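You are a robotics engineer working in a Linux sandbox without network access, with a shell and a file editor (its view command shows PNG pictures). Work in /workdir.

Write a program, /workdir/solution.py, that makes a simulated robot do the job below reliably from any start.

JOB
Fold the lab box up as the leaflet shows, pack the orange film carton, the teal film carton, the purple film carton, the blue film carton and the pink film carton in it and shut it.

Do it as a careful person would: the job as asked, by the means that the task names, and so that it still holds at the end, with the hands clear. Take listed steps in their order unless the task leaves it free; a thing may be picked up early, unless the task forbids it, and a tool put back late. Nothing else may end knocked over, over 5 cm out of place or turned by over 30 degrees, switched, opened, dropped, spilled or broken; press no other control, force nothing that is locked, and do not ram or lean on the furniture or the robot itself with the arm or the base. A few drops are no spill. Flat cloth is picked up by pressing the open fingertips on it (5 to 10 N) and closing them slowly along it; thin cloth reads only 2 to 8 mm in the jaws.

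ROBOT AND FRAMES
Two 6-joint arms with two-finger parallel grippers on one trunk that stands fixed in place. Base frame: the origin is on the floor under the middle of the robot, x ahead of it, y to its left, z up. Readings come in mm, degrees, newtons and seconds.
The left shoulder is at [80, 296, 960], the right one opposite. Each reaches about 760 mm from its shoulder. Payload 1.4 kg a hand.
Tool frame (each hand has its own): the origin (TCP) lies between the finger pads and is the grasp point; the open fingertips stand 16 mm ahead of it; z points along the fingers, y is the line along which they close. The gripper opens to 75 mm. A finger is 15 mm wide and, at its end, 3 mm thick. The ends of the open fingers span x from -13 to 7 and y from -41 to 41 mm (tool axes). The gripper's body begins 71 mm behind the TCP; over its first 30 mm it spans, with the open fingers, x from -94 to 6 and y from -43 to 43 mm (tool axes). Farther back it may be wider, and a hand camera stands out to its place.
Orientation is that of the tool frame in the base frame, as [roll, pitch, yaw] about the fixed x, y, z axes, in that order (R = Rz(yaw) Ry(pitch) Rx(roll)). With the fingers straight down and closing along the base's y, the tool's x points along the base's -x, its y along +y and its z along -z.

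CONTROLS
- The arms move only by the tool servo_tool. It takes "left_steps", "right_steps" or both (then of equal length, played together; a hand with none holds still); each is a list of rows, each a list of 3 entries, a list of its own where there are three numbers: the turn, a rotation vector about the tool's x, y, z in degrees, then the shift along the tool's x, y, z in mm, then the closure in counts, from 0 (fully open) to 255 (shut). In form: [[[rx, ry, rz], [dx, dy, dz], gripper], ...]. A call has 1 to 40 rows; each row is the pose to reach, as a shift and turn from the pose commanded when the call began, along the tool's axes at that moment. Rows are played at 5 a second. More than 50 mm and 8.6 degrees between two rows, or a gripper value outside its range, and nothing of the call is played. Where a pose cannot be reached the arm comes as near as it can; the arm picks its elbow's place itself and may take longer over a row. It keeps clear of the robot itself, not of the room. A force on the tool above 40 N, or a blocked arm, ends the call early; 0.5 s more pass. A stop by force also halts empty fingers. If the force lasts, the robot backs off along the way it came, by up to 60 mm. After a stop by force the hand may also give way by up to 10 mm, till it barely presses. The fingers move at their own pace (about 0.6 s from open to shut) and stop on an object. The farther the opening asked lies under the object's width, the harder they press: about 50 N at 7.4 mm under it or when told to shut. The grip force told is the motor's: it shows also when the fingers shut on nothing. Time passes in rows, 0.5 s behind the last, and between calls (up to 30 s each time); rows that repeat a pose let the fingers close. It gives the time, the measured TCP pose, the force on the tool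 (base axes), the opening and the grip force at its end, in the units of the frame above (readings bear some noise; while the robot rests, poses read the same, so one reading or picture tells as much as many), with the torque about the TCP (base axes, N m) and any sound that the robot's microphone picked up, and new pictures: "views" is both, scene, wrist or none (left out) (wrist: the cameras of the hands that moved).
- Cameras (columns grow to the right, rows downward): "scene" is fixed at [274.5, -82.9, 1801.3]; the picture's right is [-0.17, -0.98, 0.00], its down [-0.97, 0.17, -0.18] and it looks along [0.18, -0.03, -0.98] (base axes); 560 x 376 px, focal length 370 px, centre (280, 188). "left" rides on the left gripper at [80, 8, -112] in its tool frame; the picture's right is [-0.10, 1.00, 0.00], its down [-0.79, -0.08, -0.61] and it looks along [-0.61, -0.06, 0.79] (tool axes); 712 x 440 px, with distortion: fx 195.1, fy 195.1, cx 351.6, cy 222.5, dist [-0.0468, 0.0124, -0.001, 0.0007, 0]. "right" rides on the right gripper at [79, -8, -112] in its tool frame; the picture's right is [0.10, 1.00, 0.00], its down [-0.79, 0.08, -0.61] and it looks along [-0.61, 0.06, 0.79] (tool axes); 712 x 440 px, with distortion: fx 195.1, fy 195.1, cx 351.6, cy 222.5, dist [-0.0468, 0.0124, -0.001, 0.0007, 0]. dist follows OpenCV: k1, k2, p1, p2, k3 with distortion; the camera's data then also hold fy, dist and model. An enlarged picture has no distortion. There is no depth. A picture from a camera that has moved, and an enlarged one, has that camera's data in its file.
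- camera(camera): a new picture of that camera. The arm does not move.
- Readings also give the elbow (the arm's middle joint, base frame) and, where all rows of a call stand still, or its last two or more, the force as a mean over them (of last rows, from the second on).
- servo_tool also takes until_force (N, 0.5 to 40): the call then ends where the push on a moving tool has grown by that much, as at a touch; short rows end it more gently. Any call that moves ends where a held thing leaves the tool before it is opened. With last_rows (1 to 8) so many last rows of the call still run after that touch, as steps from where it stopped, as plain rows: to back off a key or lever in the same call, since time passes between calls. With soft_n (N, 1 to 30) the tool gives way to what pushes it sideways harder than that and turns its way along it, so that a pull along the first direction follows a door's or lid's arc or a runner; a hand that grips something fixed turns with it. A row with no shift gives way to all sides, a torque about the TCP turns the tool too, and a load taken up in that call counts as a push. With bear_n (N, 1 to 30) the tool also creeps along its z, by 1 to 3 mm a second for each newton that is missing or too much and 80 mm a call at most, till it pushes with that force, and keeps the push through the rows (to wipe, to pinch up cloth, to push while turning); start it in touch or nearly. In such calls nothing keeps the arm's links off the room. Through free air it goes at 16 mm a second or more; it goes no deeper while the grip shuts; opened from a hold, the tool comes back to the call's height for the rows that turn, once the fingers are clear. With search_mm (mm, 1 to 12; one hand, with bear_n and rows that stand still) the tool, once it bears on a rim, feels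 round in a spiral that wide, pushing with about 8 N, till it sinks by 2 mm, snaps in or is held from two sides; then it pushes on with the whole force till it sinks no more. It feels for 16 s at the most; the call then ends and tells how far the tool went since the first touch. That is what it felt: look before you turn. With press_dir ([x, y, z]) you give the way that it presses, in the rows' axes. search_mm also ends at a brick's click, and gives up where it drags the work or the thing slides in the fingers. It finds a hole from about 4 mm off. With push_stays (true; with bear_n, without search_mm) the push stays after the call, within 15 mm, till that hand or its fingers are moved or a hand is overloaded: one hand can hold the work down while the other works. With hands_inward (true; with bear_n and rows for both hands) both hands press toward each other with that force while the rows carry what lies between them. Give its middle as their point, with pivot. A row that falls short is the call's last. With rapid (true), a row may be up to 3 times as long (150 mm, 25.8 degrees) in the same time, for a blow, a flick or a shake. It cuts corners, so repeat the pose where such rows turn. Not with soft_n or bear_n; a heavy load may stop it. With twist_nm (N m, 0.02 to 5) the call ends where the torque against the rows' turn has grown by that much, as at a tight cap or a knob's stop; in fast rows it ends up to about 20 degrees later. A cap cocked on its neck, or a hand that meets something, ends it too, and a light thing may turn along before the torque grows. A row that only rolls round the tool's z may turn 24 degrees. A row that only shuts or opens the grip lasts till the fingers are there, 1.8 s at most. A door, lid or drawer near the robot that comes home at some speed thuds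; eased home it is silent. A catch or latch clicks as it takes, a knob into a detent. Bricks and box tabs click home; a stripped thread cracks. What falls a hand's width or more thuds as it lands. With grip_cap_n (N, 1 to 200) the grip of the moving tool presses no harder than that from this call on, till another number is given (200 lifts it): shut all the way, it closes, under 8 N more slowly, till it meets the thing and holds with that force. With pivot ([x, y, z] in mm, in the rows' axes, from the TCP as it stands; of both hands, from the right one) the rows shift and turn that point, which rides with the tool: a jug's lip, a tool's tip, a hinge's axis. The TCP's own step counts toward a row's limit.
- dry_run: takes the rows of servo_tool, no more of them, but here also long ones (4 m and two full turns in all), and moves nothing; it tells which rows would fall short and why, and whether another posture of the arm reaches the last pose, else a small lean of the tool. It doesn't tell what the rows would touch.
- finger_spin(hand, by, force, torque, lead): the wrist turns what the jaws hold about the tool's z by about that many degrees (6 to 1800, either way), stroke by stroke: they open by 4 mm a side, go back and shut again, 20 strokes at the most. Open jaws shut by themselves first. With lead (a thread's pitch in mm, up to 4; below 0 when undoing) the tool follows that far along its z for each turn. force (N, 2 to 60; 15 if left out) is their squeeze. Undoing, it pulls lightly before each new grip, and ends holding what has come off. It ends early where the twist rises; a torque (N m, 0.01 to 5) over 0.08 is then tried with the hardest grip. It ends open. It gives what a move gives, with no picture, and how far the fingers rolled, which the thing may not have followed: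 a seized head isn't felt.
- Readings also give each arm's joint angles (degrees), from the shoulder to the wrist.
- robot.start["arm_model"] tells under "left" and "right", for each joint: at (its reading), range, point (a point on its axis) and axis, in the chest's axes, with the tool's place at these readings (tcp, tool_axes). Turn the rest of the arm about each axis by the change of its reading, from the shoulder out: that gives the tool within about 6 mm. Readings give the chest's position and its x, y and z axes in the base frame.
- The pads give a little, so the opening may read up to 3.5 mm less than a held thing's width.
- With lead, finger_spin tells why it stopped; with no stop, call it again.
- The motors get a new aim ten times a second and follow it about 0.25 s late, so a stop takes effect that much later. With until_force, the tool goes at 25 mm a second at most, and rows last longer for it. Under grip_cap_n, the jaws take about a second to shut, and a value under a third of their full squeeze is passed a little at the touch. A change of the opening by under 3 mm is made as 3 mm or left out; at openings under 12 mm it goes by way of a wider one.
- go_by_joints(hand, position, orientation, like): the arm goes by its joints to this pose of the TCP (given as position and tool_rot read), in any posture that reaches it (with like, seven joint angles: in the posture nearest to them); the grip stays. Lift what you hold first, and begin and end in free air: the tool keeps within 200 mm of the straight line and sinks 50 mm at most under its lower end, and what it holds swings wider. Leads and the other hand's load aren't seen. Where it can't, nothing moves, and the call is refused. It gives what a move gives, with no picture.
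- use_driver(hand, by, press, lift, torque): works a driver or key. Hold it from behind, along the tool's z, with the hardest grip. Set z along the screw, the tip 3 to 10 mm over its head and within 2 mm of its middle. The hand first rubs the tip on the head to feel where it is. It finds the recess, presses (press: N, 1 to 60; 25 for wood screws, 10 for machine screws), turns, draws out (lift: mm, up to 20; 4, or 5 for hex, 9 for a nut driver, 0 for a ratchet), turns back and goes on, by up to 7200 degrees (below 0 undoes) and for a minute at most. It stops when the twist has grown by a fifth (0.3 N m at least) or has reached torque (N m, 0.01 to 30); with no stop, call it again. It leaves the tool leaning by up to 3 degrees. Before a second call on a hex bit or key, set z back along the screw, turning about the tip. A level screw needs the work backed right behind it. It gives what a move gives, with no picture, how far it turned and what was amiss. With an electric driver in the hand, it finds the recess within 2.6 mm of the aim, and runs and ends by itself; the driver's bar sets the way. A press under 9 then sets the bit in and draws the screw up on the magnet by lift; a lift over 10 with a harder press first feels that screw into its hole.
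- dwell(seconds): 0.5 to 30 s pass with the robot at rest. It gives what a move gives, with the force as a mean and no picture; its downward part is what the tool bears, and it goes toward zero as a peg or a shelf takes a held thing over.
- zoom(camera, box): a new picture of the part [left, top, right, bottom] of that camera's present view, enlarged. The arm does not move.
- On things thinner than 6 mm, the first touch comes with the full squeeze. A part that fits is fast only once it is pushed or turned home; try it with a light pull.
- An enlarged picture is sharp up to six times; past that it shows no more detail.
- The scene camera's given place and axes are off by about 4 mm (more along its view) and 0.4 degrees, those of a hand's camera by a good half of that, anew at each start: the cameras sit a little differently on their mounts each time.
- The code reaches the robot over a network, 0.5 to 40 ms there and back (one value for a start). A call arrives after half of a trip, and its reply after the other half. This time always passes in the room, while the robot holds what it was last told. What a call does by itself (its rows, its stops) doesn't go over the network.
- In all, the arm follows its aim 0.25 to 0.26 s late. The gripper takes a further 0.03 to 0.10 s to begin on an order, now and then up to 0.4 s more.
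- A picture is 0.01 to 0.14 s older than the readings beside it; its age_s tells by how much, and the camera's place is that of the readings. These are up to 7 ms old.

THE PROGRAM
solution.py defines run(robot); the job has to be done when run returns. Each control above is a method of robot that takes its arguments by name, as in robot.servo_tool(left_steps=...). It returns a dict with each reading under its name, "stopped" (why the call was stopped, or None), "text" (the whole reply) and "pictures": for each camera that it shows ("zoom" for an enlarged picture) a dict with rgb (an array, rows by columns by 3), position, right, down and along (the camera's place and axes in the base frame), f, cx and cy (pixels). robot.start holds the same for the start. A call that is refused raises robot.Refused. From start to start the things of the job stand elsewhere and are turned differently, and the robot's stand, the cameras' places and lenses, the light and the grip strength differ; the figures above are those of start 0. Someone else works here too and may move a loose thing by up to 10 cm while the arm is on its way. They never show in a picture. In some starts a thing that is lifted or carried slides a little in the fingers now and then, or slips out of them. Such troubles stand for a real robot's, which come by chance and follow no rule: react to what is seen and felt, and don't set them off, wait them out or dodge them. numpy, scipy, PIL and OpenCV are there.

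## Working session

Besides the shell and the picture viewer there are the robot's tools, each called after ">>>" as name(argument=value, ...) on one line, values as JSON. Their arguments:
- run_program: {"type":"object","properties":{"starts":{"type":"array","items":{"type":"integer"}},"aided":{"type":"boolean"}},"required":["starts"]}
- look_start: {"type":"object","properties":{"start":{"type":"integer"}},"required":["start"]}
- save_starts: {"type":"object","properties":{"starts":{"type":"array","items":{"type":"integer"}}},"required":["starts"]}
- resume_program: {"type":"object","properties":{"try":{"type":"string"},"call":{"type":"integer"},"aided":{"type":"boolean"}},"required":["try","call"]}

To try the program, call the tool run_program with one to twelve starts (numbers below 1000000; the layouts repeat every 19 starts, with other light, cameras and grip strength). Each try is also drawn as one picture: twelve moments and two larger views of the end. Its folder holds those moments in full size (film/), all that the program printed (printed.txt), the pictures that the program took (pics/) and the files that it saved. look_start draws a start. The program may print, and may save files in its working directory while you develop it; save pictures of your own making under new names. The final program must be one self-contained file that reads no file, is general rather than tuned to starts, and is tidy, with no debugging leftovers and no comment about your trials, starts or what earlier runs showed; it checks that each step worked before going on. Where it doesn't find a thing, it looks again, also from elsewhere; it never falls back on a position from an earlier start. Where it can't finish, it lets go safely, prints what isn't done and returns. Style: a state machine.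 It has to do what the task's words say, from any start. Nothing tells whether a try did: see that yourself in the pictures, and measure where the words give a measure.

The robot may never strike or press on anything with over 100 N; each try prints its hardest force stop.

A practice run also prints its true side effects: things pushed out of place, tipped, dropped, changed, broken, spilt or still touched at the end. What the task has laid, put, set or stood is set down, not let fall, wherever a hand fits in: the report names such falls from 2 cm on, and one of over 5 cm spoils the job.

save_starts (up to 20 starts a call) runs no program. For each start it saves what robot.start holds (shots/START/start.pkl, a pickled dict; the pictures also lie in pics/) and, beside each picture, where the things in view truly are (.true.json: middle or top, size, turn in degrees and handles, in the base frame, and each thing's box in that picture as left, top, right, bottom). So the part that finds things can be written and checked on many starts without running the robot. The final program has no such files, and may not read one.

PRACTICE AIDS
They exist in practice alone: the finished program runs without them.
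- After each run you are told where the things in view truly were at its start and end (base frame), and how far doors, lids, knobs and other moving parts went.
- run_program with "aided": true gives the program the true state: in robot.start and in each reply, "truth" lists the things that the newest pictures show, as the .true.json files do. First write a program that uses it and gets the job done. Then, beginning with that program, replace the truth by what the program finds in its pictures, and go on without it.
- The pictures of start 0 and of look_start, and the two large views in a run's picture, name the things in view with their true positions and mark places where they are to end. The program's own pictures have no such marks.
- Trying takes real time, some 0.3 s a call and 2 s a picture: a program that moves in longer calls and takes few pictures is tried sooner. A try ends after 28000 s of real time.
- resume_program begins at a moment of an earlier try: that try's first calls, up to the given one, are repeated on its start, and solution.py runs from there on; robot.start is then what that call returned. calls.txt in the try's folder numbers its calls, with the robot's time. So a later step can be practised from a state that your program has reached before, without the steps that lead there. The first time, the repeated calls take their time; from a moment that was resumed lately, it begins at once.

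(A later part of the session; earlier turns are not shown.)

>>> resume_program(try="116_start102", call=842, aided=true)

```text
start 102: the program ran to its end; ended at 1869 s after 3 calls; force stops 0; side effects: lab box lid is still touched; picture: runs/119_start102/film.png
truly, at the start (base frame, mm): lab box middle [327.0, 110.0, 741.0], turned -168.0 degrees; orange film carton middle [585.0, 394.0, 754.0], turned 154.0 degrees; lab box inside top [327.0, 109.0, 743.0], turned -168.0 degrees; teal film carton middle [626.0, 60.0, 754.0], turned -79.0 degrees; purple film carton middle [541.0, 175.0, 754.0], turned 90.0 degrees; blue film carton middle [546.0, 16.0, 758.0], turned -84.0 degrees; pink film carton middle [519.0, 98.0, 758.0], turned 169.0 degrees; lab box wall top middle [299.0, 236.0, 741.0], turned to -0.0 degrees (shut 90.0, open 0.0); lab box inner wall middle [293.0, 262.0, 741.0], turned to 0.0 degrees (shut 90.0, open 0.0); lab box front wall middle [305.0, 209.0, 741.0], turned to -0.0 degrees (shut 90.0, open 0.0); lab box left front ear middle [408.0, 233.0, 741.0], turned to -0.0 degrees (shut 90.0, open 0.0); lab box right front ear middle [202.0, 188.0, 741.0], turned to -0.0 degrees (shut 90.0, open 0.0); lab box left side middle [430.0, 133.0, 741.0], turned to 0.0 degrees (shut 90.0, open 0.0); lab box right side middle [224.0, 88.0, 741.0], turned to 0.0 degrees (shut 90.0, open 0.0); lab box lid flap middle [388.0, -170.0, 741.0], turned to 0.0 degrees (shut 90.0, open 0.0); lab box back wall middle [348.0, 12.0, 741.0], turned to -0.0 degrees (shut 90.0, open 0.0)
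truly, at the end (base frame, mm): lab box middle [351.0, 23.0, 741.0], turned -179.0 degrees; lab box back wall middle [353.0, -53.0, 766.0], turned to 90.5 degrees (shut 90.0, open 0.0); lab box lid middle [352.0, 19.0, 794.0], turned to 85.6 degrees (shut 90.0, open 0.0); lab box right back ear middle [298.0, -51.0, 766.0], turned to 90.1 degrees (shut 90.0, open 0.0); lab box lid flap middle [350.0, 106.0, 788.0], turned to 37.5 degrees (shut 90.0, open 0.0); lab box wall top middle [350.0, 97.0, 789.0], turned to 92.0 degrees (shut 90.0, open 0.0); lab box right lid wing middle [274.0, 21.0, 776.0], turned to 89.5 degrees (shut 90.0, open 0.0); lab box left side middle [433.0, 25.0, 766.0], turned to 89.5 degrees (shut 90.0, open 0.0); lab box right side middle [270.0, 22.0, 766.0], turned to 89.6 degrees (shut 90.0, open 0.0); lab box front wall middle [350.0, 100.0, 766.0], turned to 89.4 degrees (shut 90.0, open 0.0); lab box right front ear middle [298.0, 96.0, 766.0], turned to 89.6 degrees (shut 90.0, open 0.0); leaflet middle [765.0, 92.0, 873.0], turned -92.0 degrees; yellow-dotted cap middle [365.0, 575.0, 746.0], turned 90.0 degrees; blue-dotted cap middle [460.0, 575.0, 746.0], turned 90.0 degrees
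truly, parts that move: lab box wall top turns from 90 (shut) to 0 (open) degrees: -0 at the start, -0 to 92 on the way, 92 at the end; lab box inner wall turns from 90 (shut) to 0 (open) degrees: 0 at the start, 0 to 87.2 on the way, 87.2 at the end; lab box front wall turns from 90 (shut) to 0 (open) degrees: -0 at the start, -0 to 89.4 on the way, 89.4 at the end; lab box left front ear turns from 90 (shut) to 0 (open) degrees: -0 at the start, -0 to -0 on the way, -0 at the end; lab box right front ear turns from 90 (shut) to 0 (open) degrees: -0 at the start, -0 to 89.6 on the way, 89.6 at the end; lab box left side turns from 90 (shut) to 0 (open) degrees: 0 at the start, 0 to 89.5 on the way, 89.5 at the end; lab box right side turns from 90 (shut) to 0 (open) degrees: 0 at the start, 0 to 89.6 on the way, 89.6 at the end; lab box lid flap turns from 90 (shut) to 0 (open) degrees: 0 at the start, 0 to 111 on the way, 37.5 at the end
{'back wall': 90, 'lid': 86, 'right back ear': 90, 'lid flap': 38, 'wall top': 92, 'right lid wing': 90, 'left side': 90, 'right side': 90, 'front wall': 89, 'inner wall': 87, 'right front ear': 90} []
```

```bash
cd /workdir; ls runs/11[89]*/pics/*.png
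```

```text
runs/118_start102/pics/905_left.png
runs/118_start102/pics/906_right.png
runs/118_start102/pics/907_scene.png
runs/119_start102/pics/909_left.png
runs/119_start102/pics/910_right.png
runs/119_start102/pics/911_scene.png
```

```bash
cd /workdir && ls && wc -l src/*.py && cat src/k_fold.py
```

```text
__pycache__
lg
mk
pics
runs
shots
sm
solution.py
src
start0
tools
view
   157 src/a_geom.py
   125 src/b_model.py
    41 src/c_picture.py
    34 src/d_tips.py
   121 src/dev0.py
    48 src/dev1.py
     6 src/e1.py
    22 src/e2.py
    13 src/e3.py
    26 src/e4.py
    18 src/e5.py
     4 src/e6.py
    12 src/e7.py
    19 src/e8.py
   158 src/e_fit.py
   200 src/f_motion.py
   193 src/g_sight.py
    77 src/h_cartons.py
   359 src/k_fold.py
   352 src/m_pack.py
    16 src/s1.py
   268 src/x1.py
     5 src/x2.py
     9 src/x3.py
    21 src/x4.py
   249 src/z_job.py
  2553 total


# ---------------------------------------------------------------- folding

OVER_LID = 190   # a height at which the hands pass over the raised lid
LIFTED = 30      # the angle from which a fingertip fits under a panel


class PanelGrip:
    """A hand that straddles a flat panel: the inner fingertip by its crease, the outer one at its edge.
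    The frame stands on the table under the crease, with x towards the edge. A lean is towards -x."""

    PRESS = 25

    def __init__(self, rig, hand, frame, length, yaw):
        self.rig, self.hand, self.frame, self.length, self.yaw = rig, hand, frame, length, yaw
        self.arm, self.x = rig.arms[hand], -8.0

    def aim(self, lean, opening, press=0, up=0, width=None):
        at = (0, np.sign(self.yaw) * ((width or opening) / 2 + 1.5), TIP[2])
        return Aim(self.frame, (self.x, 0, CARD + up), rot("y", -lean) @ rot("z", self.yaw),
                   opening, at, (0, 0, -press))

    def move(self, *aims, **options):
        self.rig.move(self.hand, *aims, **options)

    def stroke(self, angle):
        """Pinch the panel, which rests at `angle`, and roll over the inner tip: the outer one lifts the edge."""
        span, lean = self.length * np.cos(np.radians(angle + 6)), -3 if angle < 5 else -1.5
        wide, opening = span + 16, span + 1
        self.rig.travel(self.hand, self.aim(-3, wide, up=self.length))
        self.move(self.aim(-3, wide, up=8), self.aim(-3, wide, 4, up=-2), self.aim(-3, wide, 10),
                  self.aim(lean, wide, self.PRESS), pace=7)
        self.x = -6.0
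        try:
            self.rig.persist(self.hand, [self.aim(lean, opening + gap, self.PRESS) for gap in (10.5, 7, 3.5, 0, 0)])
            if self.arm.grip < (9 if angle < 7 else 20):
                opening -= 3.2
                self.rig.persist(self.hand, [self.aim(lean + 1, opening, self.PRESS)] * 2)
            for lean, seconds in ((15, 3), (24, 7)) if angle < 7 else ((22, 3), (35, 8)):
                self.move(self.aim(lean, opening, self.PRESS, width=span), pace=2.4)
                self.rig.wait(seconds)
            self.move(self.aim(lean, opening + 5, 6))
        except Trouble:
            lean = np.degrees(np.arcsin((inverse(self.frame) @ self.arm.pose)[0, 2]))
        self.move(self.aim(lean, span + 12), self.aim(lean, wide, up=12), self.aim(0, wide, up=12))


def about(angle, below, above):
    return angle - below, angle + above


class Folder:
    """The moves that fold the box. Places are in the box's frame."""

    # For each hand: where it looks from, as place, lean and yaw.
    VIEWS = {"left": {"tray": ((0, 100, 90), 15, -90), "near side": ((-50, 70, 85), 20, -15),
                      "far side": ((75, 90, 85), 15, -95),
                      "front": ((40, 150, 80), 30, 0), "inner": ((40, 160, 80), 30, 0), "lid": ((0, 20, 110), 25, -40)},
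             "right": {"tray": ((0, -100, 90), 15, -90), "near side": ((-50, -70, 85), 20, -15),
                       "far side": ((60, -90, 85), 15, -95),
                       "near wing": ((-45, -240, 80), 25, -15), "far wing": ((65, -230, 85), 20, -95),
                       "flap": ((30, -290, 70), 35, 0)}}
    # For each panel that is lifted off the table: its length, the place along the crease and the hand's yaw.
    FLAT = {"side": (47.7, 0, -90), "wing": (39.1, -212, 90), "flap": (39.1, -10, 0), "inner": (45.2, -12, 0)}
    # For each panel that is laid over: the place along the crease, the hand's lean, yaw and pitch, and its last push.
    LAYING = {"far side": (-15, 20, 65, 0, 13), "near side": (-33, 24, -90, -2, 9), "flap": (-10, 20, 0, 0, 4),
              "near wing": (-212, 20, 62, 0, 6), "far wing": (-212, 20, 50, 0, 6)}

    def __init__(self, rig, sight):
        self.rig, self.sight = rig, sight

    def angle(self, name):
        return self.sight.angles[name]

    def aim(self, hand, place, lean=0, yaw=0, opening=0, at=TIP, force=(0, 0, 0), pitch=0):
        return Aim(self.sight.box, place, tilt(hand, lean, yaw, pitch), opening, at, force)

    def crease(self, name, along):
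        _, point, axis, _ = PANELS[name]
        outward = np.degrees(np.arctan2(axis[0], -axis[1]))
        return self.sight.box @ pose(rot("z", outward), (*(point + along * np.abs(axis)), 0)), outward

    def inspect(self, hand, view, loose=None, moved=3.0):
        """Look at the box; if that fails, again from farther off."""
        place, lean, yaw = self.VIEWS[hand][view]
        for up, turn in ((0, 0), (40, 25), (90, 0)):
            self.rig.travel(hand, self.aim(hand, np.add(place, (0, 0, up)), lean, yaw + turn))
            if self.sight.look(hand, loose, moved):
                return
        raise Trouble("the box is not to be seen")

    def hold(self, hand, place, lean, yaw, force=20):
        """Pin the box to the table with shut fingers."""
        def above(up, press=0):
            return self.aim(hand, np.add(place, (0, 0, up)), lean, yaw, force=(0, 0, -press))

        self.rig.travel(hand, above(70))
        self.sight.look(hand)
        self.rig.move(hand, above(70), above(12), pace=15)
        self.rig.move(hand, above(-2, 4), above(0, force), above(0, force), pace=6)

    def slide(self, x, y, tolerance=7):
        """Slide the blank over the table under two fingertips. Returns False if it no longer lay where it had been."""
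        rig, goal, along = self.rig, on_table(x, y), {"left": 95, "right": -115}

        def finger(hand, s, up=0, press=0, pull=0):
            spot = (np.clip(330 - apply(start, (0, along[hand], 0))[0], 10, 75), along[hand], 1 + up)
            way = unit(apply(goal, spot) - apply(start, spot) + 1e-6)
            return Aim(np.eye(4), apply(blend(start, goal, s), spot) + 3 * s * way, tilt(hand, 20, -70), 0,
                       force=pull * way - (0, 0, press))

        for _ in range(10):
            start = self.sight.box
            if np.abs((start - goal)[:2, 3]).max() < tolerance and abs(yaw_of(start)) < tolerance / 1.6:
                return True
            for hand in sorted(HANDS, key=lambda hand: abs(rig.arms[hand].pose[1, 3] - start[1, 3])):
                rig.travel(hand, finger(hand, 0, 60))
            self.sight.look("left")
            if np.linalg.norm((self.sight.box - start)[:2, 3]) > 15:
                return False
            rig.move_together({hand: [finger(hand, 0, 12), finger(hand, 0, 0, 6),
                                      *[finger(hand, s, 0, 7, 4) for s in (0, 0.25, 0.5, 0.75, 1, 1)],
                                      finger(hand, 1, 0, 6), finger(hand, 1, 30)] for hand in HANDS}, pace=6)
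            self.sight.state[PLACE] = x, y, 0
            rig.rest("right")
            self.inspect("left", "front", moved=25)
        raise Trouble("the blank does not slide")

    def carry(self, x, y):
        """Move the tray by its front wall."""
        def grip(frame, z, opening):
            return Aim(frame, (0, 73, z), np.eye(3), opening)

        goal = on_table(x, y)
        self.rig.rest("right")
        for _ in range(4):
            self.inspect("left", "front", moved=6)
            box = self.sight.box
            if np.linalg.norm((box - goal)[:2, 3]) < 9 and abs(yaw_of(box)) < 3:
                return
            self.rig.travel("left", grip(box, 70, 35))
            self.rig.move("left", grip(box, 15, 35), *[grip(box, 15, 0)] * 5, pace=12)
            self.rig.move("left", grip(box, 17, 0), grip(goal, 17, 0), grip(goal, 15, 0), pace=8)
            self.sight.state[PLACE] = x, y, 0
            self.rig.set_jaws("left", 35)
        raise Trouble("the tray could not be moved")

    def lift(self, hand, name, least=LIFTED):
        """Work a flat panel up, stroke by stroke, till a fingertip fits under it."""
        length, along, yaw = self.FLAT[name.split()[-1]]
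        for _ in range(8):
            if self.angle(name) > least:
                return
            frame, outward = self.crease(name, along)
            PanelGrip(self.rig, hand, frame, length, wrap(yaw - outward)).stroke(max(self.angle(name), 0))
            self.inspect(hand, name, {name: (0, self.angle(name) + 30)})
        raise Trouble(f"the {name} does not come up")

    def lay_over(self, name, top):
        """Get the right hand under a lifted panel and lay it over to `top` degrees for a while."""
        length, (along, *posture, press) = self.FLAT[name.split()[-1]][0], self.LAYING[name]
        frame, outward = self.crease(name, along)
        turn = rot("z", -outward) @ tilt("right", *posture)

        def low(x, z, push=0):
            return Aim(frame, (x, 0, z), turn, 0, force=(-push, 0, 0))

        def on(angle, push=0, up=0):
            place = rot("y", -angle) @ (length - 10, 0, -1.5) + (4 * np.sin(np.radians(angle)), 0, 1.5 + up)
            return Aim(frame, place, turn, 0, force=rot("y", -angle) @ (0, 0, push))

        edge = length * np.cos(np.radians(min(self.angle(name), 80)))
        self.rig.travel("right", low(edge + 20, 60))
        way_in = [low(edge + 20, 8), low(edge + 6, 8, 2), low(length * 0.55, 16, 4)]
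        if self.angle(name) > 60:   # the finger meets an upright panel nearer its edge, with more leverage
            way_in, press = [on(50)], press / 2
        self.rig.move("right", *way_in,
                      *[on(angle, np.interp(angle, (110, 140), (3, press))) for angle in np.linspace(80, top, 14)],
                      pace=5)
        self.rig.wait(12)
        self.rig.move("right", on(top - 10), on(top * 0.75), on(top * 0.6, up=3), on(top * 0.45, up=3),
                      on(top * 0.3, up=15), pace=8)
        self.inspect("right", name,
                     {name: (self.angle(name) - 10, 115), **{ear: (-45, 4) for ear in carried_by(name)[1:]}})

    def set_crease(self, name, least, top, bend):
        """A crease keeps about two thirds of its fold: bend(name, top) ever farther till it rests at `least`."""
        for _ in range(4):
            before = self.angle(name)
            if before >= least:
                return
            bend(name, top)
            if self.angle(name) > least - 30:
                top += np.clip((least + 3 - self.angle(name)) / 0.65, 5, 18)
            if least - 6 < self.angle(name) < before + 1:
                return
        if self.angle(name) < least - 6:
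            raise Trouble(f"the {name} springs back to {self.angle(name):.0f} degrees")

    def swing_ear(self, name, top):
        """Push an ear round to `top` degrees for a while."""
        side, hand = PANELS[name][0], "left" if "front" in name else "right"
        spot = np.sign(PANELS[name][3][0]) * (110, EAR_Y + 38)

        def on(angle, push=0, up=0):
            ear = panel_poses({side: self.angle(side), name: angle})[name]
            return self.aim(hand, apply(ear, (*spot, 0)) + (0, 0, up), 15, 65, 0, TIP_EDGE, ear[:3, 2] * push)

        first = self.angle(name) - 45
        self.rig.travel(hand, on(first, up=45))
        self.rig.move(hand, *[on(angle, max(angle, 0) / 60 * (angle > first))
                              for angle in np.linspace(first, top, 14)], pace=12)
        self.rig.wait(9)
        self.rig.move(hand, *[on(angle) for angle in np.linspace(top, 40, 8)], pace=15)
        self.inspect(hand, "tray", {side: about(self.angle(side), 24, 12), name: (first + 35, 116)})

    def nudge_side(self, name, top):
        """Push a side that has sagged outward a little past upright."""
        def at(x, z=36):
            return self.aim("left", (np.sign(PANELS[name][1][0]) * x, 30, z), 25, 70)

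        pushed = at(SIDE_X + 3 - 36 * np.tan(np.radians(min(top, 120) - 90)))
        self.rig.travel("left", at(115, 70))
        self.rig.move("left", at(115), pushed, pushed, at(105), pace=7)
        self.inspect("left", "tray", {name: (60, 105)})

    def roll_front(self):
        """Raise the front wall, fold its inner half over the ears and clasp the two lightly.
        The hand ends tipped aside, which leaves room for the other one."""
        def rolling(y, z, lean, opening, inward, down):
            return self.aim("left", (-55, y, z), lean, 0, opening, (0, -opening / 2, 16), (0, -inward, -down),
                            pitch=np.interp(lean, (0, 28), (24, 5)))

        from_flat = [(192, 2, 45, 0, 0, 1), (165, 2, 45, 0, 1, 1), (146, 35, 45, 0, 1, -1), (124, 66, 35, 0, 2, -1),
                     (84, 80, 28, 42, 2, 0), (58, 71, 28, 42, 2, 4)]
        sprung_back = [(98, 64, 45, 72, 0, 0), (72, 66, 45, 70, 1, 0), (55, 75, 45, 66, 2, 0), (52, 66, 32, 48, 2, 3)]
        way = np.array((from_flat if self.angle("front") < 20 else sprung_back) + [
            (47, 54, 24, 42, 0, 8), (46, 36, 12, 40, -1, 8), (50, 24, 0, 32, -2, 6), (58, 24, 0, 22, 0, 4)], float)
        self.rig.travel("left", rolling(*way[0] + (0, 28, 0, 0, 0, -way[0, 5])))
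        self.sight.expect({"front": 45, "rim": 30, "inner": 72}, 10)
        for a, b in zip(way, way[1:]):
            count = int(max(np.linalg.norm((b - a)[:2]) / 6, abs(b - a)[3] / 4, 1))
            self.rig.persist("left", [rolling(*point) for point in np.linspace(a, b, count + 1)])
        self.rig.persist("left", [rolling(71, 27, 0, 0, 0, 0)] * 7, grip_cap_n=14)

    def press_tabs(self, clicks):
        """Press on the rim with the right hand till the tabs are heard, which makes more than so many clicks.
        The left one squeezes the wall, which brings the tabs over their slots, and lets go, so that they can sink."""
        def over(y, z, lean=56, down=0):
            return Aim(self.sight.box, (50, y, z), rot("z", 13) @ tilt("right", lean, 20),
                       0, (-8, -3.5, 16), (0, 0, -down))

        def clasp(opening, cap):
            self.rig.persist("left", [Aim.of(clasping, opening)] * 8, grip_cap_n=cap)

        clasping = self.rig.arms["left"].aim.pose
        self.rig.persist("right", [Aim.of(self.rig.arms["right"].aim.pose, 0),
                                   self.aim("right", (10, -65, 70), 36, -70),
                               over(-30, 90, 45), over(20, 85)], pace=15)
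        self.sight.expect({"front": 90, "rim": 45, "inner": 130, "far front ear": 90, "near front ear": 90})
        self.sight.look("right")
        self.sight.expect({"front": 45, "rim": 30, "inner": 72}, 10)
        for y, lean in ((83, 62), (78, 65), (88, 65)):
            self.rig.persist("right", [over(y, 75), over(y, 62), over(y, 53, down=2), *[over(y, 53, lean, 24)] * 5],
                             pace=6)
            for _ in range(3):
                clasp(14, 200)
                if self.rig.clicks > clicks:
                    break
                clasp(0, 22)
            self.rig.persist("right", [over(y, 53), over(y, 80)], pace=6)
            if self.rig.clicks > clicks:
                break
        self.rig.persist("right", [over(-30, 100, 45), self.aim("right", (10, -65, 70), 36, -70)], pace=15)
        self.rig.persist("right", [self.aim("right", (-4, -50, z), 33, -90, force=(0, 0, -press))
                                   for z, press in ((60, 0), (1, 0), (3, 15))], pace=8)
        self.rig.persist("left", [Aim.of(self.rig.arms["left"].pose, 50)] * 8, grip_cap_n=200)

    def bend_back_wall(self, name, top):
        """Pinch the near wing, lift the lid by it and stand the back wall up for a while."""
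        def wing(back, lid, opening, up=0, push=0):
            frame = self.sight.box @ panel_poses({"back": back, "lid": lid - back})["lid"]
            x = -76 - 25 * np.cos(np.radians(self.angle("near wing"))) * (up > 0)
            return Aim(frame, (x, -185, 15 + up), tilt("right", 48, -90), opening,
                       force=rot("x", lid - back) @ (0, 0, push))

        back, lid = self.angle(name), self.angle(name) + self.angle("lid")
        self.hold("left", (35, 15, CARD), 38, -45, 28)
        self.rig.travel("right", wing(back, lid, 40, up=55))
        self.rig.move("right", wing(back, lid, 40, up=15), wing(back, lid, 40), *[wing(back, lid, 0)] * 5, pace=10)
        if not 1 < self.rig.arms["right"].opening < 8:
            raise Trouble("the wing was missed")
        self.rig.move("right", *[wing(back, angle, 0) for angle in np.linspace(lid, 60, 7)], pace=8)
        self.rig.move("right", *[wing(angle, 60, 0, push=5) for angle in np.linspace(back, min(top, 100), 7)[1:]],
                      pace=5)
        self.rig.wait(10)
        self.rig.move("right", wing(70, 60, 0), wing(45, 60, 0), pace=6)
        self.rig.rest("left")
        self.rig.move("right", *[wing(45, 60, 24)] * 3, wing(45, 60, 24, up=40), pace=10)
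        self.rig.move("right", Aim.of(shift(-35, 0, 0) @ self.rig.arms["right"].aim.pose, 24),
                      self.aim("right", (-110, -230, 160), 10, -60))
        self.rig.rest("right", OVER_LID)
        self.sight.expect({"lid": 0}, 1)
        self.inspect("left", "lid", {name: (0, 70)})

    def on_lid(self, back, lid, lean, opening, push=0, pull=0, off=0):
        """The right hand with its upper fingertip on the lid; the lower one backs the back wall up."""
        panel = panel_poses({"back": back, "lid": lid})["lid"]
        return self.aim("right", apply(panel, (0, -184.3, -1 - off)), lean, 0, opening, (0, opening / 2 + 1.5, 16),
                        panel[:3, :3] @ (0, -pull, push))

    def bring_lid_over(self):
        """Swing the lid up and over till it stands ajar. Returns the lid angle at which the right hand aims."""
        self.hold("left", (0, 68, 49), 45, 0, 18)
        self.rig.travel("right", self.aim("right", (0, -310, 100), 50), OVER_LID)
        self.rig.move("right", self.aim("right", (0, -275, 55), 55),
                      self.on_lid(self.angle("back"), 0, 55, 0, off=15), pace=15)
        way = np.array([(55, 8, 55, 0, 0, 0), (80, 18, 50, 40, 1, 0), (90, 30, 45, 74, 2, 1), (90, 45, 42, 74, 4, 2),
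                        (90, 60, 39, 74, 5, 1)], float)
        self.rig.move("right", *[self.on_lid(*point) for a, b in zip(way, way[1:]) for point in np.linspace(a, b, 9)],
                      pace=6)
        self.rig.move("left", self.aim("left", (0, 68, 49), 45), self.aim("left", (0, 72, 62), 45),
                      self.aim("left", (0, 115, 75), 35), pace=10)
        self.rig.travel("left", self.aim("left", (0, 125, 85), 35))
        self.sight.expect({"back": 90})
        aimed = 60
        for _ in range(5):
            if not self.sight.look("left", {"lid": (30, 85), "flap": (20, 100)}):
                raise Trouble("the lid is not to be seen")
            if self.angle("lid") > 62:
                break
            aimed += 0.8 * (65 - self.angle("lid"))
            self.rig.move("right", self.on_lid(90, aimed, 39, 74, 5, 1), pace=4)
        self.rig.move("right", self.on_lid(90, aimed, 39, 74))
        return aimed

    def tuck_flap(self, aimed):
        """Bend the flap in with a fingertip and lower the lid till the flap is behind the front wall."""
        def tip(y, z):
            return self.aim("left", (0, y, z), 25, 0, 50, (0, 25, 16))

        def on_flap(lid, flap, push=0):
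            panel = panel_poses({"back": 90, "lid": lid, "flap": flap})["flap"]
            return self.aim("left", apply(panel, (0, -293, -2)), 25, 0, 50, (0, 25, 16), panel[:3, 2] * push)

        lid = self.angle("lid")
        self.rig.move("left", tip(150, 95), tip(120, 125))
        self.rig.move("left", on_flap(lid, self.angle("flap") - 38), on_flap(lid, 40),
                      on_flap(lid, 70), on_flap(lid, 90, 2), on_flap(lid, 115, 4), pace=3)
        self.rig.move_together({"left": [on_flap(79, 115, 4)],
                                "right": [self.on_lid(90, aimed + 80 - lid, 37, 74, 3, 1)]}, pace=3)
        self.rig.move("left", tip(66, 58), tip(100, 80), tip(150, 90), pace=6)

    def press_lid(self):
        self.rig.move("right", self.on_lid(90, 90, 28, 74, 7), pace=3)
        self.rig.wait(10)
        self.rig.move("right", self.on_lid(90, 90, 28, 74), self.on_lid(90, 90, 20, 74, off=10),
                      self.on_lid(90, 90, 20, 74, off=80), pace=5)
```

```bash
cd /workdir && cat src/z_job.py
```

```text
# ---------------------------------------------------------------- the job, as a state machine

BLANK_AT, TRAY_AT, LID_AT, FAR_WING_AT, PACK_AT = (346, 45), (390, 40), (364, 100), (325, 100), (345, 20)
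# Where the box and the hands come lower than a carton's top while the box is folded, as x and y ranges.
WORK_AREAS = (((150, 510), (-265, 230)), ((150, 530), (-110, 130)), ((150, 565), (-80, 60)),
              ((230, 420), (230, 360)), ((150, 300), (-380, 0)))
OPEN_BOX = {"floor": 0, "back": 35, "lid": 0, "flap": 60}   # the creases that are not square while it is packed


class Job:
    """Each state does one step, checks it and names the next state. After trouble it is entered anew."""

    def __init__(self, robot):
        self.rig = Rig(robot)
        self.sight = Sight(self.rig)
        self.folder, self.packer = Folder(self.rig, self.sight), Packer(self.rig, self.sight)

    def run(self, state="survey"):
        troubles, reason = 0, "it took too many steps"
        for _ in range(90):
            try:
                state, troubles = getattr(self, state)(), 0
            except Trouble as trouble:
                troubles, reason = troubles + 1, trouble
                self.withdraw()
            if state == "done":
                print("The box is folded, packed and shut.")
                return
            if troubles == 4:
                break
        self.withdraw()
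        print(f"Not done: '{state.replace('_', ' ')}' and all that follows it, because {reason}.")

    def withdraw(self):
        """Put down what is held, let go of the box and take both hands away."""
        with suppress(Trouble):
            self.packer.unload()
        for hand in sorted(HANDS, key=lambda hand: -self.rig.arms[hand].aim.force[2]):
            arm = self.rig.arms[hand]
            for _ in range(3):
                with suppress(Trouble):
                    self.rig.move(hand, *[Aim.of(arm.pose, arm.opening + 14 * (arm.grip > 3 and arm.opening > 1))] * 4,
                                  grip_cap_n=200)
                    self.rig.rest(hand, self.packer.clear_height())
                    break

    def survey(self):
        """Find the blank and the cartons, and learn each arm's errors from views of the blank."""
        rig, sight, views = self.rig, self.sight, []
        for hand in HANDS:
            rig.jump(hand, pose(DOWN, (300, 300 * SIDE[hand], 980)))
        for hand in HANDS:
            overview, *others = self.packer.survey_aims(hand)
            for aim in (overview, *others):
                rig.travel(hand, aim)
                if sight.look(hand, moved=0, turned_by=180):
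                    views.append(sight.last)
                    break
            else:
                raise Trouble("the blank is not to be seen")
            self.measure_mount(hand)
            closer = [Aim(np.eye(4), np.multiply(place, (1, SIDE[hand], 1)), tilt(hand, *turn), WIDEST)
                      for place, turn in (
                ((390, 70, 830), (0, -75)), ((350, 170, 850), (40, 0)), ((340, 110, 860), (15, 60)),
                                          ((330, 110, 880), (0, -20, 30)))]
            for aim in closer + others:
                rig.travel(hand, aim)
                if sight.look(hand, moved=0):
                    views.append(sight.last)
            rig.rest(hand)
        views = [(view, sight.redone(view, state)) for view, state in views]
        self.packer.search([(view.picture, view.camera(state)) for view, state in views])
        self.packer.table = TableMap(views, panel_corners(sight.state),
                                     [corners_of(*item) for item in self.packer.cartons.items()])
        return "clear_space"

    def measure_mount(self, hand):
        """Find the camera's place on the hand from its view of the fingertips over the card."""
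        arm, found = self.rig.arms[hand], []
        for along in ((90, 60, 20) if hand == "left" else (-190, -150, -60)):
            x, y, _ = apply(self.sight.box, (20, along, 0))
            T = Aim(np.eye(4), (max(x - 45, 290), y, TABLE + 65), np.eye(3), WIDEST).pose
            self.rig.travel(hand, Aim.of(arm.raised(T, 0), WIDEST), 60)
            picture = Picture(self.rig.call("zoom", camera=hand, box=[275, 155, 430, 250])["pictures"]["zoom"])
            mount = mount_from_fingertips(picture, arm.mount, WIDEST)
            if mount is not None and np.linalg.norm(mount - arm.mount) < 10:
                found.append(mount)
        if found:
            arm.mount = np.median(found, axis=0)

    def spot(self, place, hand):
        """A place for the box, shifted for a hand that works close to the robot's body and is not where it reads."""
        return place[0] + 0.7 * self.sight.state[OFFSET[hand]][6], place[1]

    def blank_on_its_way(self):
        steps = np.repeat([self.sight.state], 8, axis=0)
        steps[:, PLACE] = np.linspace(self.sight.state[PLACE], (*BLANK_AT, 0), 8)
        return footprint([np.vstack(panel_corners(state)) for state in steps])

    def clear_space(self):
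        """Move the cartons that lie where the box is to be folded, and those that it would put out of reach.
        A carton for which its hand finds no room is laid in the middle, for the other hand."""
        packer, open_box = self.packer, self.sight.state.copy()
        open_box[PLACE], open_box[ANGLES] = (*PACK_AT, 0), [OPEN_BOX.get(name, 90) for name in PANELS]
        barred = footprint([list(product(*area)) for area in WORK_AREAS]) | widened(self.blank_on_its_way(), 10)
        middle = footprint([list(product((300, 450), (-80, 80)))])
        packer.search()
        in_the_way = [name for name, T in packer.cartons.items() if (footprint([corners_of(name, T)]) & barred).any()]
        awkward = [name for name, T in packer.cartons.items() if not packer.handy(name, open_box)(T)]
        aside = widened(barred, 8)
        if (any(packer.move(name, cells, open_box) for cells in (aside, ~middle) for name in in_the_way)
                or any(packer.move(name, aside, open_box) for name in awkward)
                or any(packer.drag(name) for name in awkward + in_the_way)):
            return "clear_space"
        if in_the_way:
            packer.lost.update(in_the_way)
            raise Trouble("there is no room to fold the box")
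        return "place_blank"

    def place_blank(self):
        return "fold_sides" if self.folder.slide(*BLANK_AT) else "clear_space"

    def fold_sides(self):
        """Each side in turn is slid to where the hands get at it, worked up off the table and creased."""
        folder = self.folder
        for name, place, pinned in (("far side", BLANK_AT, (-8, 50, CARD)),
                                    ("near side", self.spot(TRAY_AT, "left"), (25, 58, CARD))):
            flat = folder.angle(name) <= LIFTED
            if folder.angle(name) > 78:
                continue
            if folder.slide(*place, tolerance=7 if flat else 12):
                self.rig.rest("right")
                if flat:
                    folder.lift("left", name)
                else:
                    folder.hold("left", pinned, 36, -90, 25)
                    folder.set_crease(name, 81, 156, folder.lay_over)
            return "fold_sides"
        return "fold_ears" if folder.slide(*self.spot(TRAY_AT, "left"), tolerance=10) else "fold_sides"

    def fold_ears(self):
        folder = self.folder
        for hand, holder, end in (("right", "left", "back"), ("left", "right", "front")):
            self.rig.rest(hand)
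            folder.hold(holder, (-4, 50 * SIDE[holder], CARD), 33, -90)
            for name, top in ((f"far {end} ear", 130), (f"near {end} ear", 138)):
                folder.set_crease(name, 78, top, folder.swing_ear)
        for name in ("far side", "near side"):
            folder.set_crease(name, 82, 106, folder.nudge_side)
        return "roll_front_wall"

    def roll_front_wall(self):
        folder, loose = self.folder, {"front": (10, 96)}
        if not self.rig.arms["right"].aim.force.any():
            folder.hold("right", (-4, -50, CARD), 33, -90)
        folder.inspect("left", "front", loose if folder.angle("front") > 20 else None)
        folder.lift("left", "inner", 11)
        clicks = self.rig.clicks
        folder.roll_front()
        folder.press_tabs(clicks)
        if self.rig.clicks > clicks:
            self.sight.expect({"rim": 88, "inner": 92})
        folder.inspect("left", "front", loose)
        if folder.angle("front") < 82:
            raise Trouble("the tabs do not hold")
        self.sight.expect({"front": 90, "rim": 88, "inner": 92, "far side": 90, "near side": 90,
                           "far front ear": 90, "near front ear": 90}, 1)
        return "square_back_ears"

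    def square_back_ears(self):
        """The sides are firm now. The back wall can rise only if the ears are out of its way."""
        folder, ears = self.folder, ("far back ear", "near back ear")
        self.rig.rest("left")
        self.rig.rest("right")
        folder.hold("left", (0, 68, 49), 45, 0, 18)
        folder.inspect("right", "tray", {name: about(folder.angle(name), 20, 20) for name in ears})
        for name, top in zip(ears, (133, 142)):
            folder.set_crease(name, 86, top, folder.swing_ear)
        return "crease_lid"

    def crease_lid(self):
        """Crease the flap and the wings while the lid still lies on the table."""
        folder = self.folder
        for place, panels in ((LID_AT, [("flap", 58, 112), ("near wing", 86, 149)]),
                              (FAR_WING_AT, [("far wing", 86, 149)])):
            if all(folder.angle(name) > least - 6 for name, least, *_ in panels):
                continue
            folder.carry(*self.spot(place, "right"))
            self.rig.rest("left")
            folder.inspect("right", "flap")
            for name, *_ in panels:
                folder.lift("right", name)
            self.rig.rest("right")
            folder.hold("left", (0, -150, CARD), 35, -20)
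            for panel in panels:
                folder.set_crease(*panel, folder.lay_over)
        return "raise_back_wall"

    def raise_back_wall(self):
        self.folder.carry(*PACK_AT)
        self.folder.inspect("right", "near wing")
        self.rig.rest("right")
        self.folder.set_crease("back", 25, 90, self.folder.bend_back_wall)
        return "pack"

    def pack(self):
        """Pack one carton, the long ones first; or else lay it, or a neighbour, where it can be packed from."""
        packer = self.packer
        packer.search()
        left = [name for name in CARTONS if name not in packer.packed]
        if not left:
            return "shut"
        due = [name for name in left if CARTONS[name][0] == CARTONS[left[0]][0]]
        near = [name for name in left
                if any(distance(packer.cartons[name], packer.cartons[other]) < 130 for other in due)]
        barred = widened(footprint(panel_corners(self.sight.state)), 30)
        if (any(packer.pack(name) for name in due) or any(packer.drag(name) for name in due)
                or any(packer.move(name, barred, self.sight.state) for name in sorted(near, key=packer.handled.count))):
            return "pack"
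        packer.lost.update(left)
        raise Trouble("a carton is out of reach")

    def shut(self):
        self.rig.rest("right", OVER_LID)
        self.folder.tuck_flap(self.folder.bring_lid_over())
        self.folder.press_lid()
        return "check_lid"

    def check_lid(self):
        folder = self.folder
        self.rig.rest("right", OVER_LID)
        self.sight.expect({"back": 88, "flap": 85})
        for _ in range(2):
            folder.inspect("left", "front", {"lid": (-10, 98)})
        self.rig.rest("left")
        if folder.angle("lid") > 91:
            return "done"
        if folder.angle("lid") < 75:
            self.sight.expect({"back": 45, "lid": 45, "flap": 65}, 10)
            return "shut"
        self.rig.travel("right", folder.on_lid(90, 90, 20, 74, off=60), OVER_LID)
        folder.press_lid()
        raise Trouble("the lid does not stay shut")


def run(robot):
    Job(robot).run()
```

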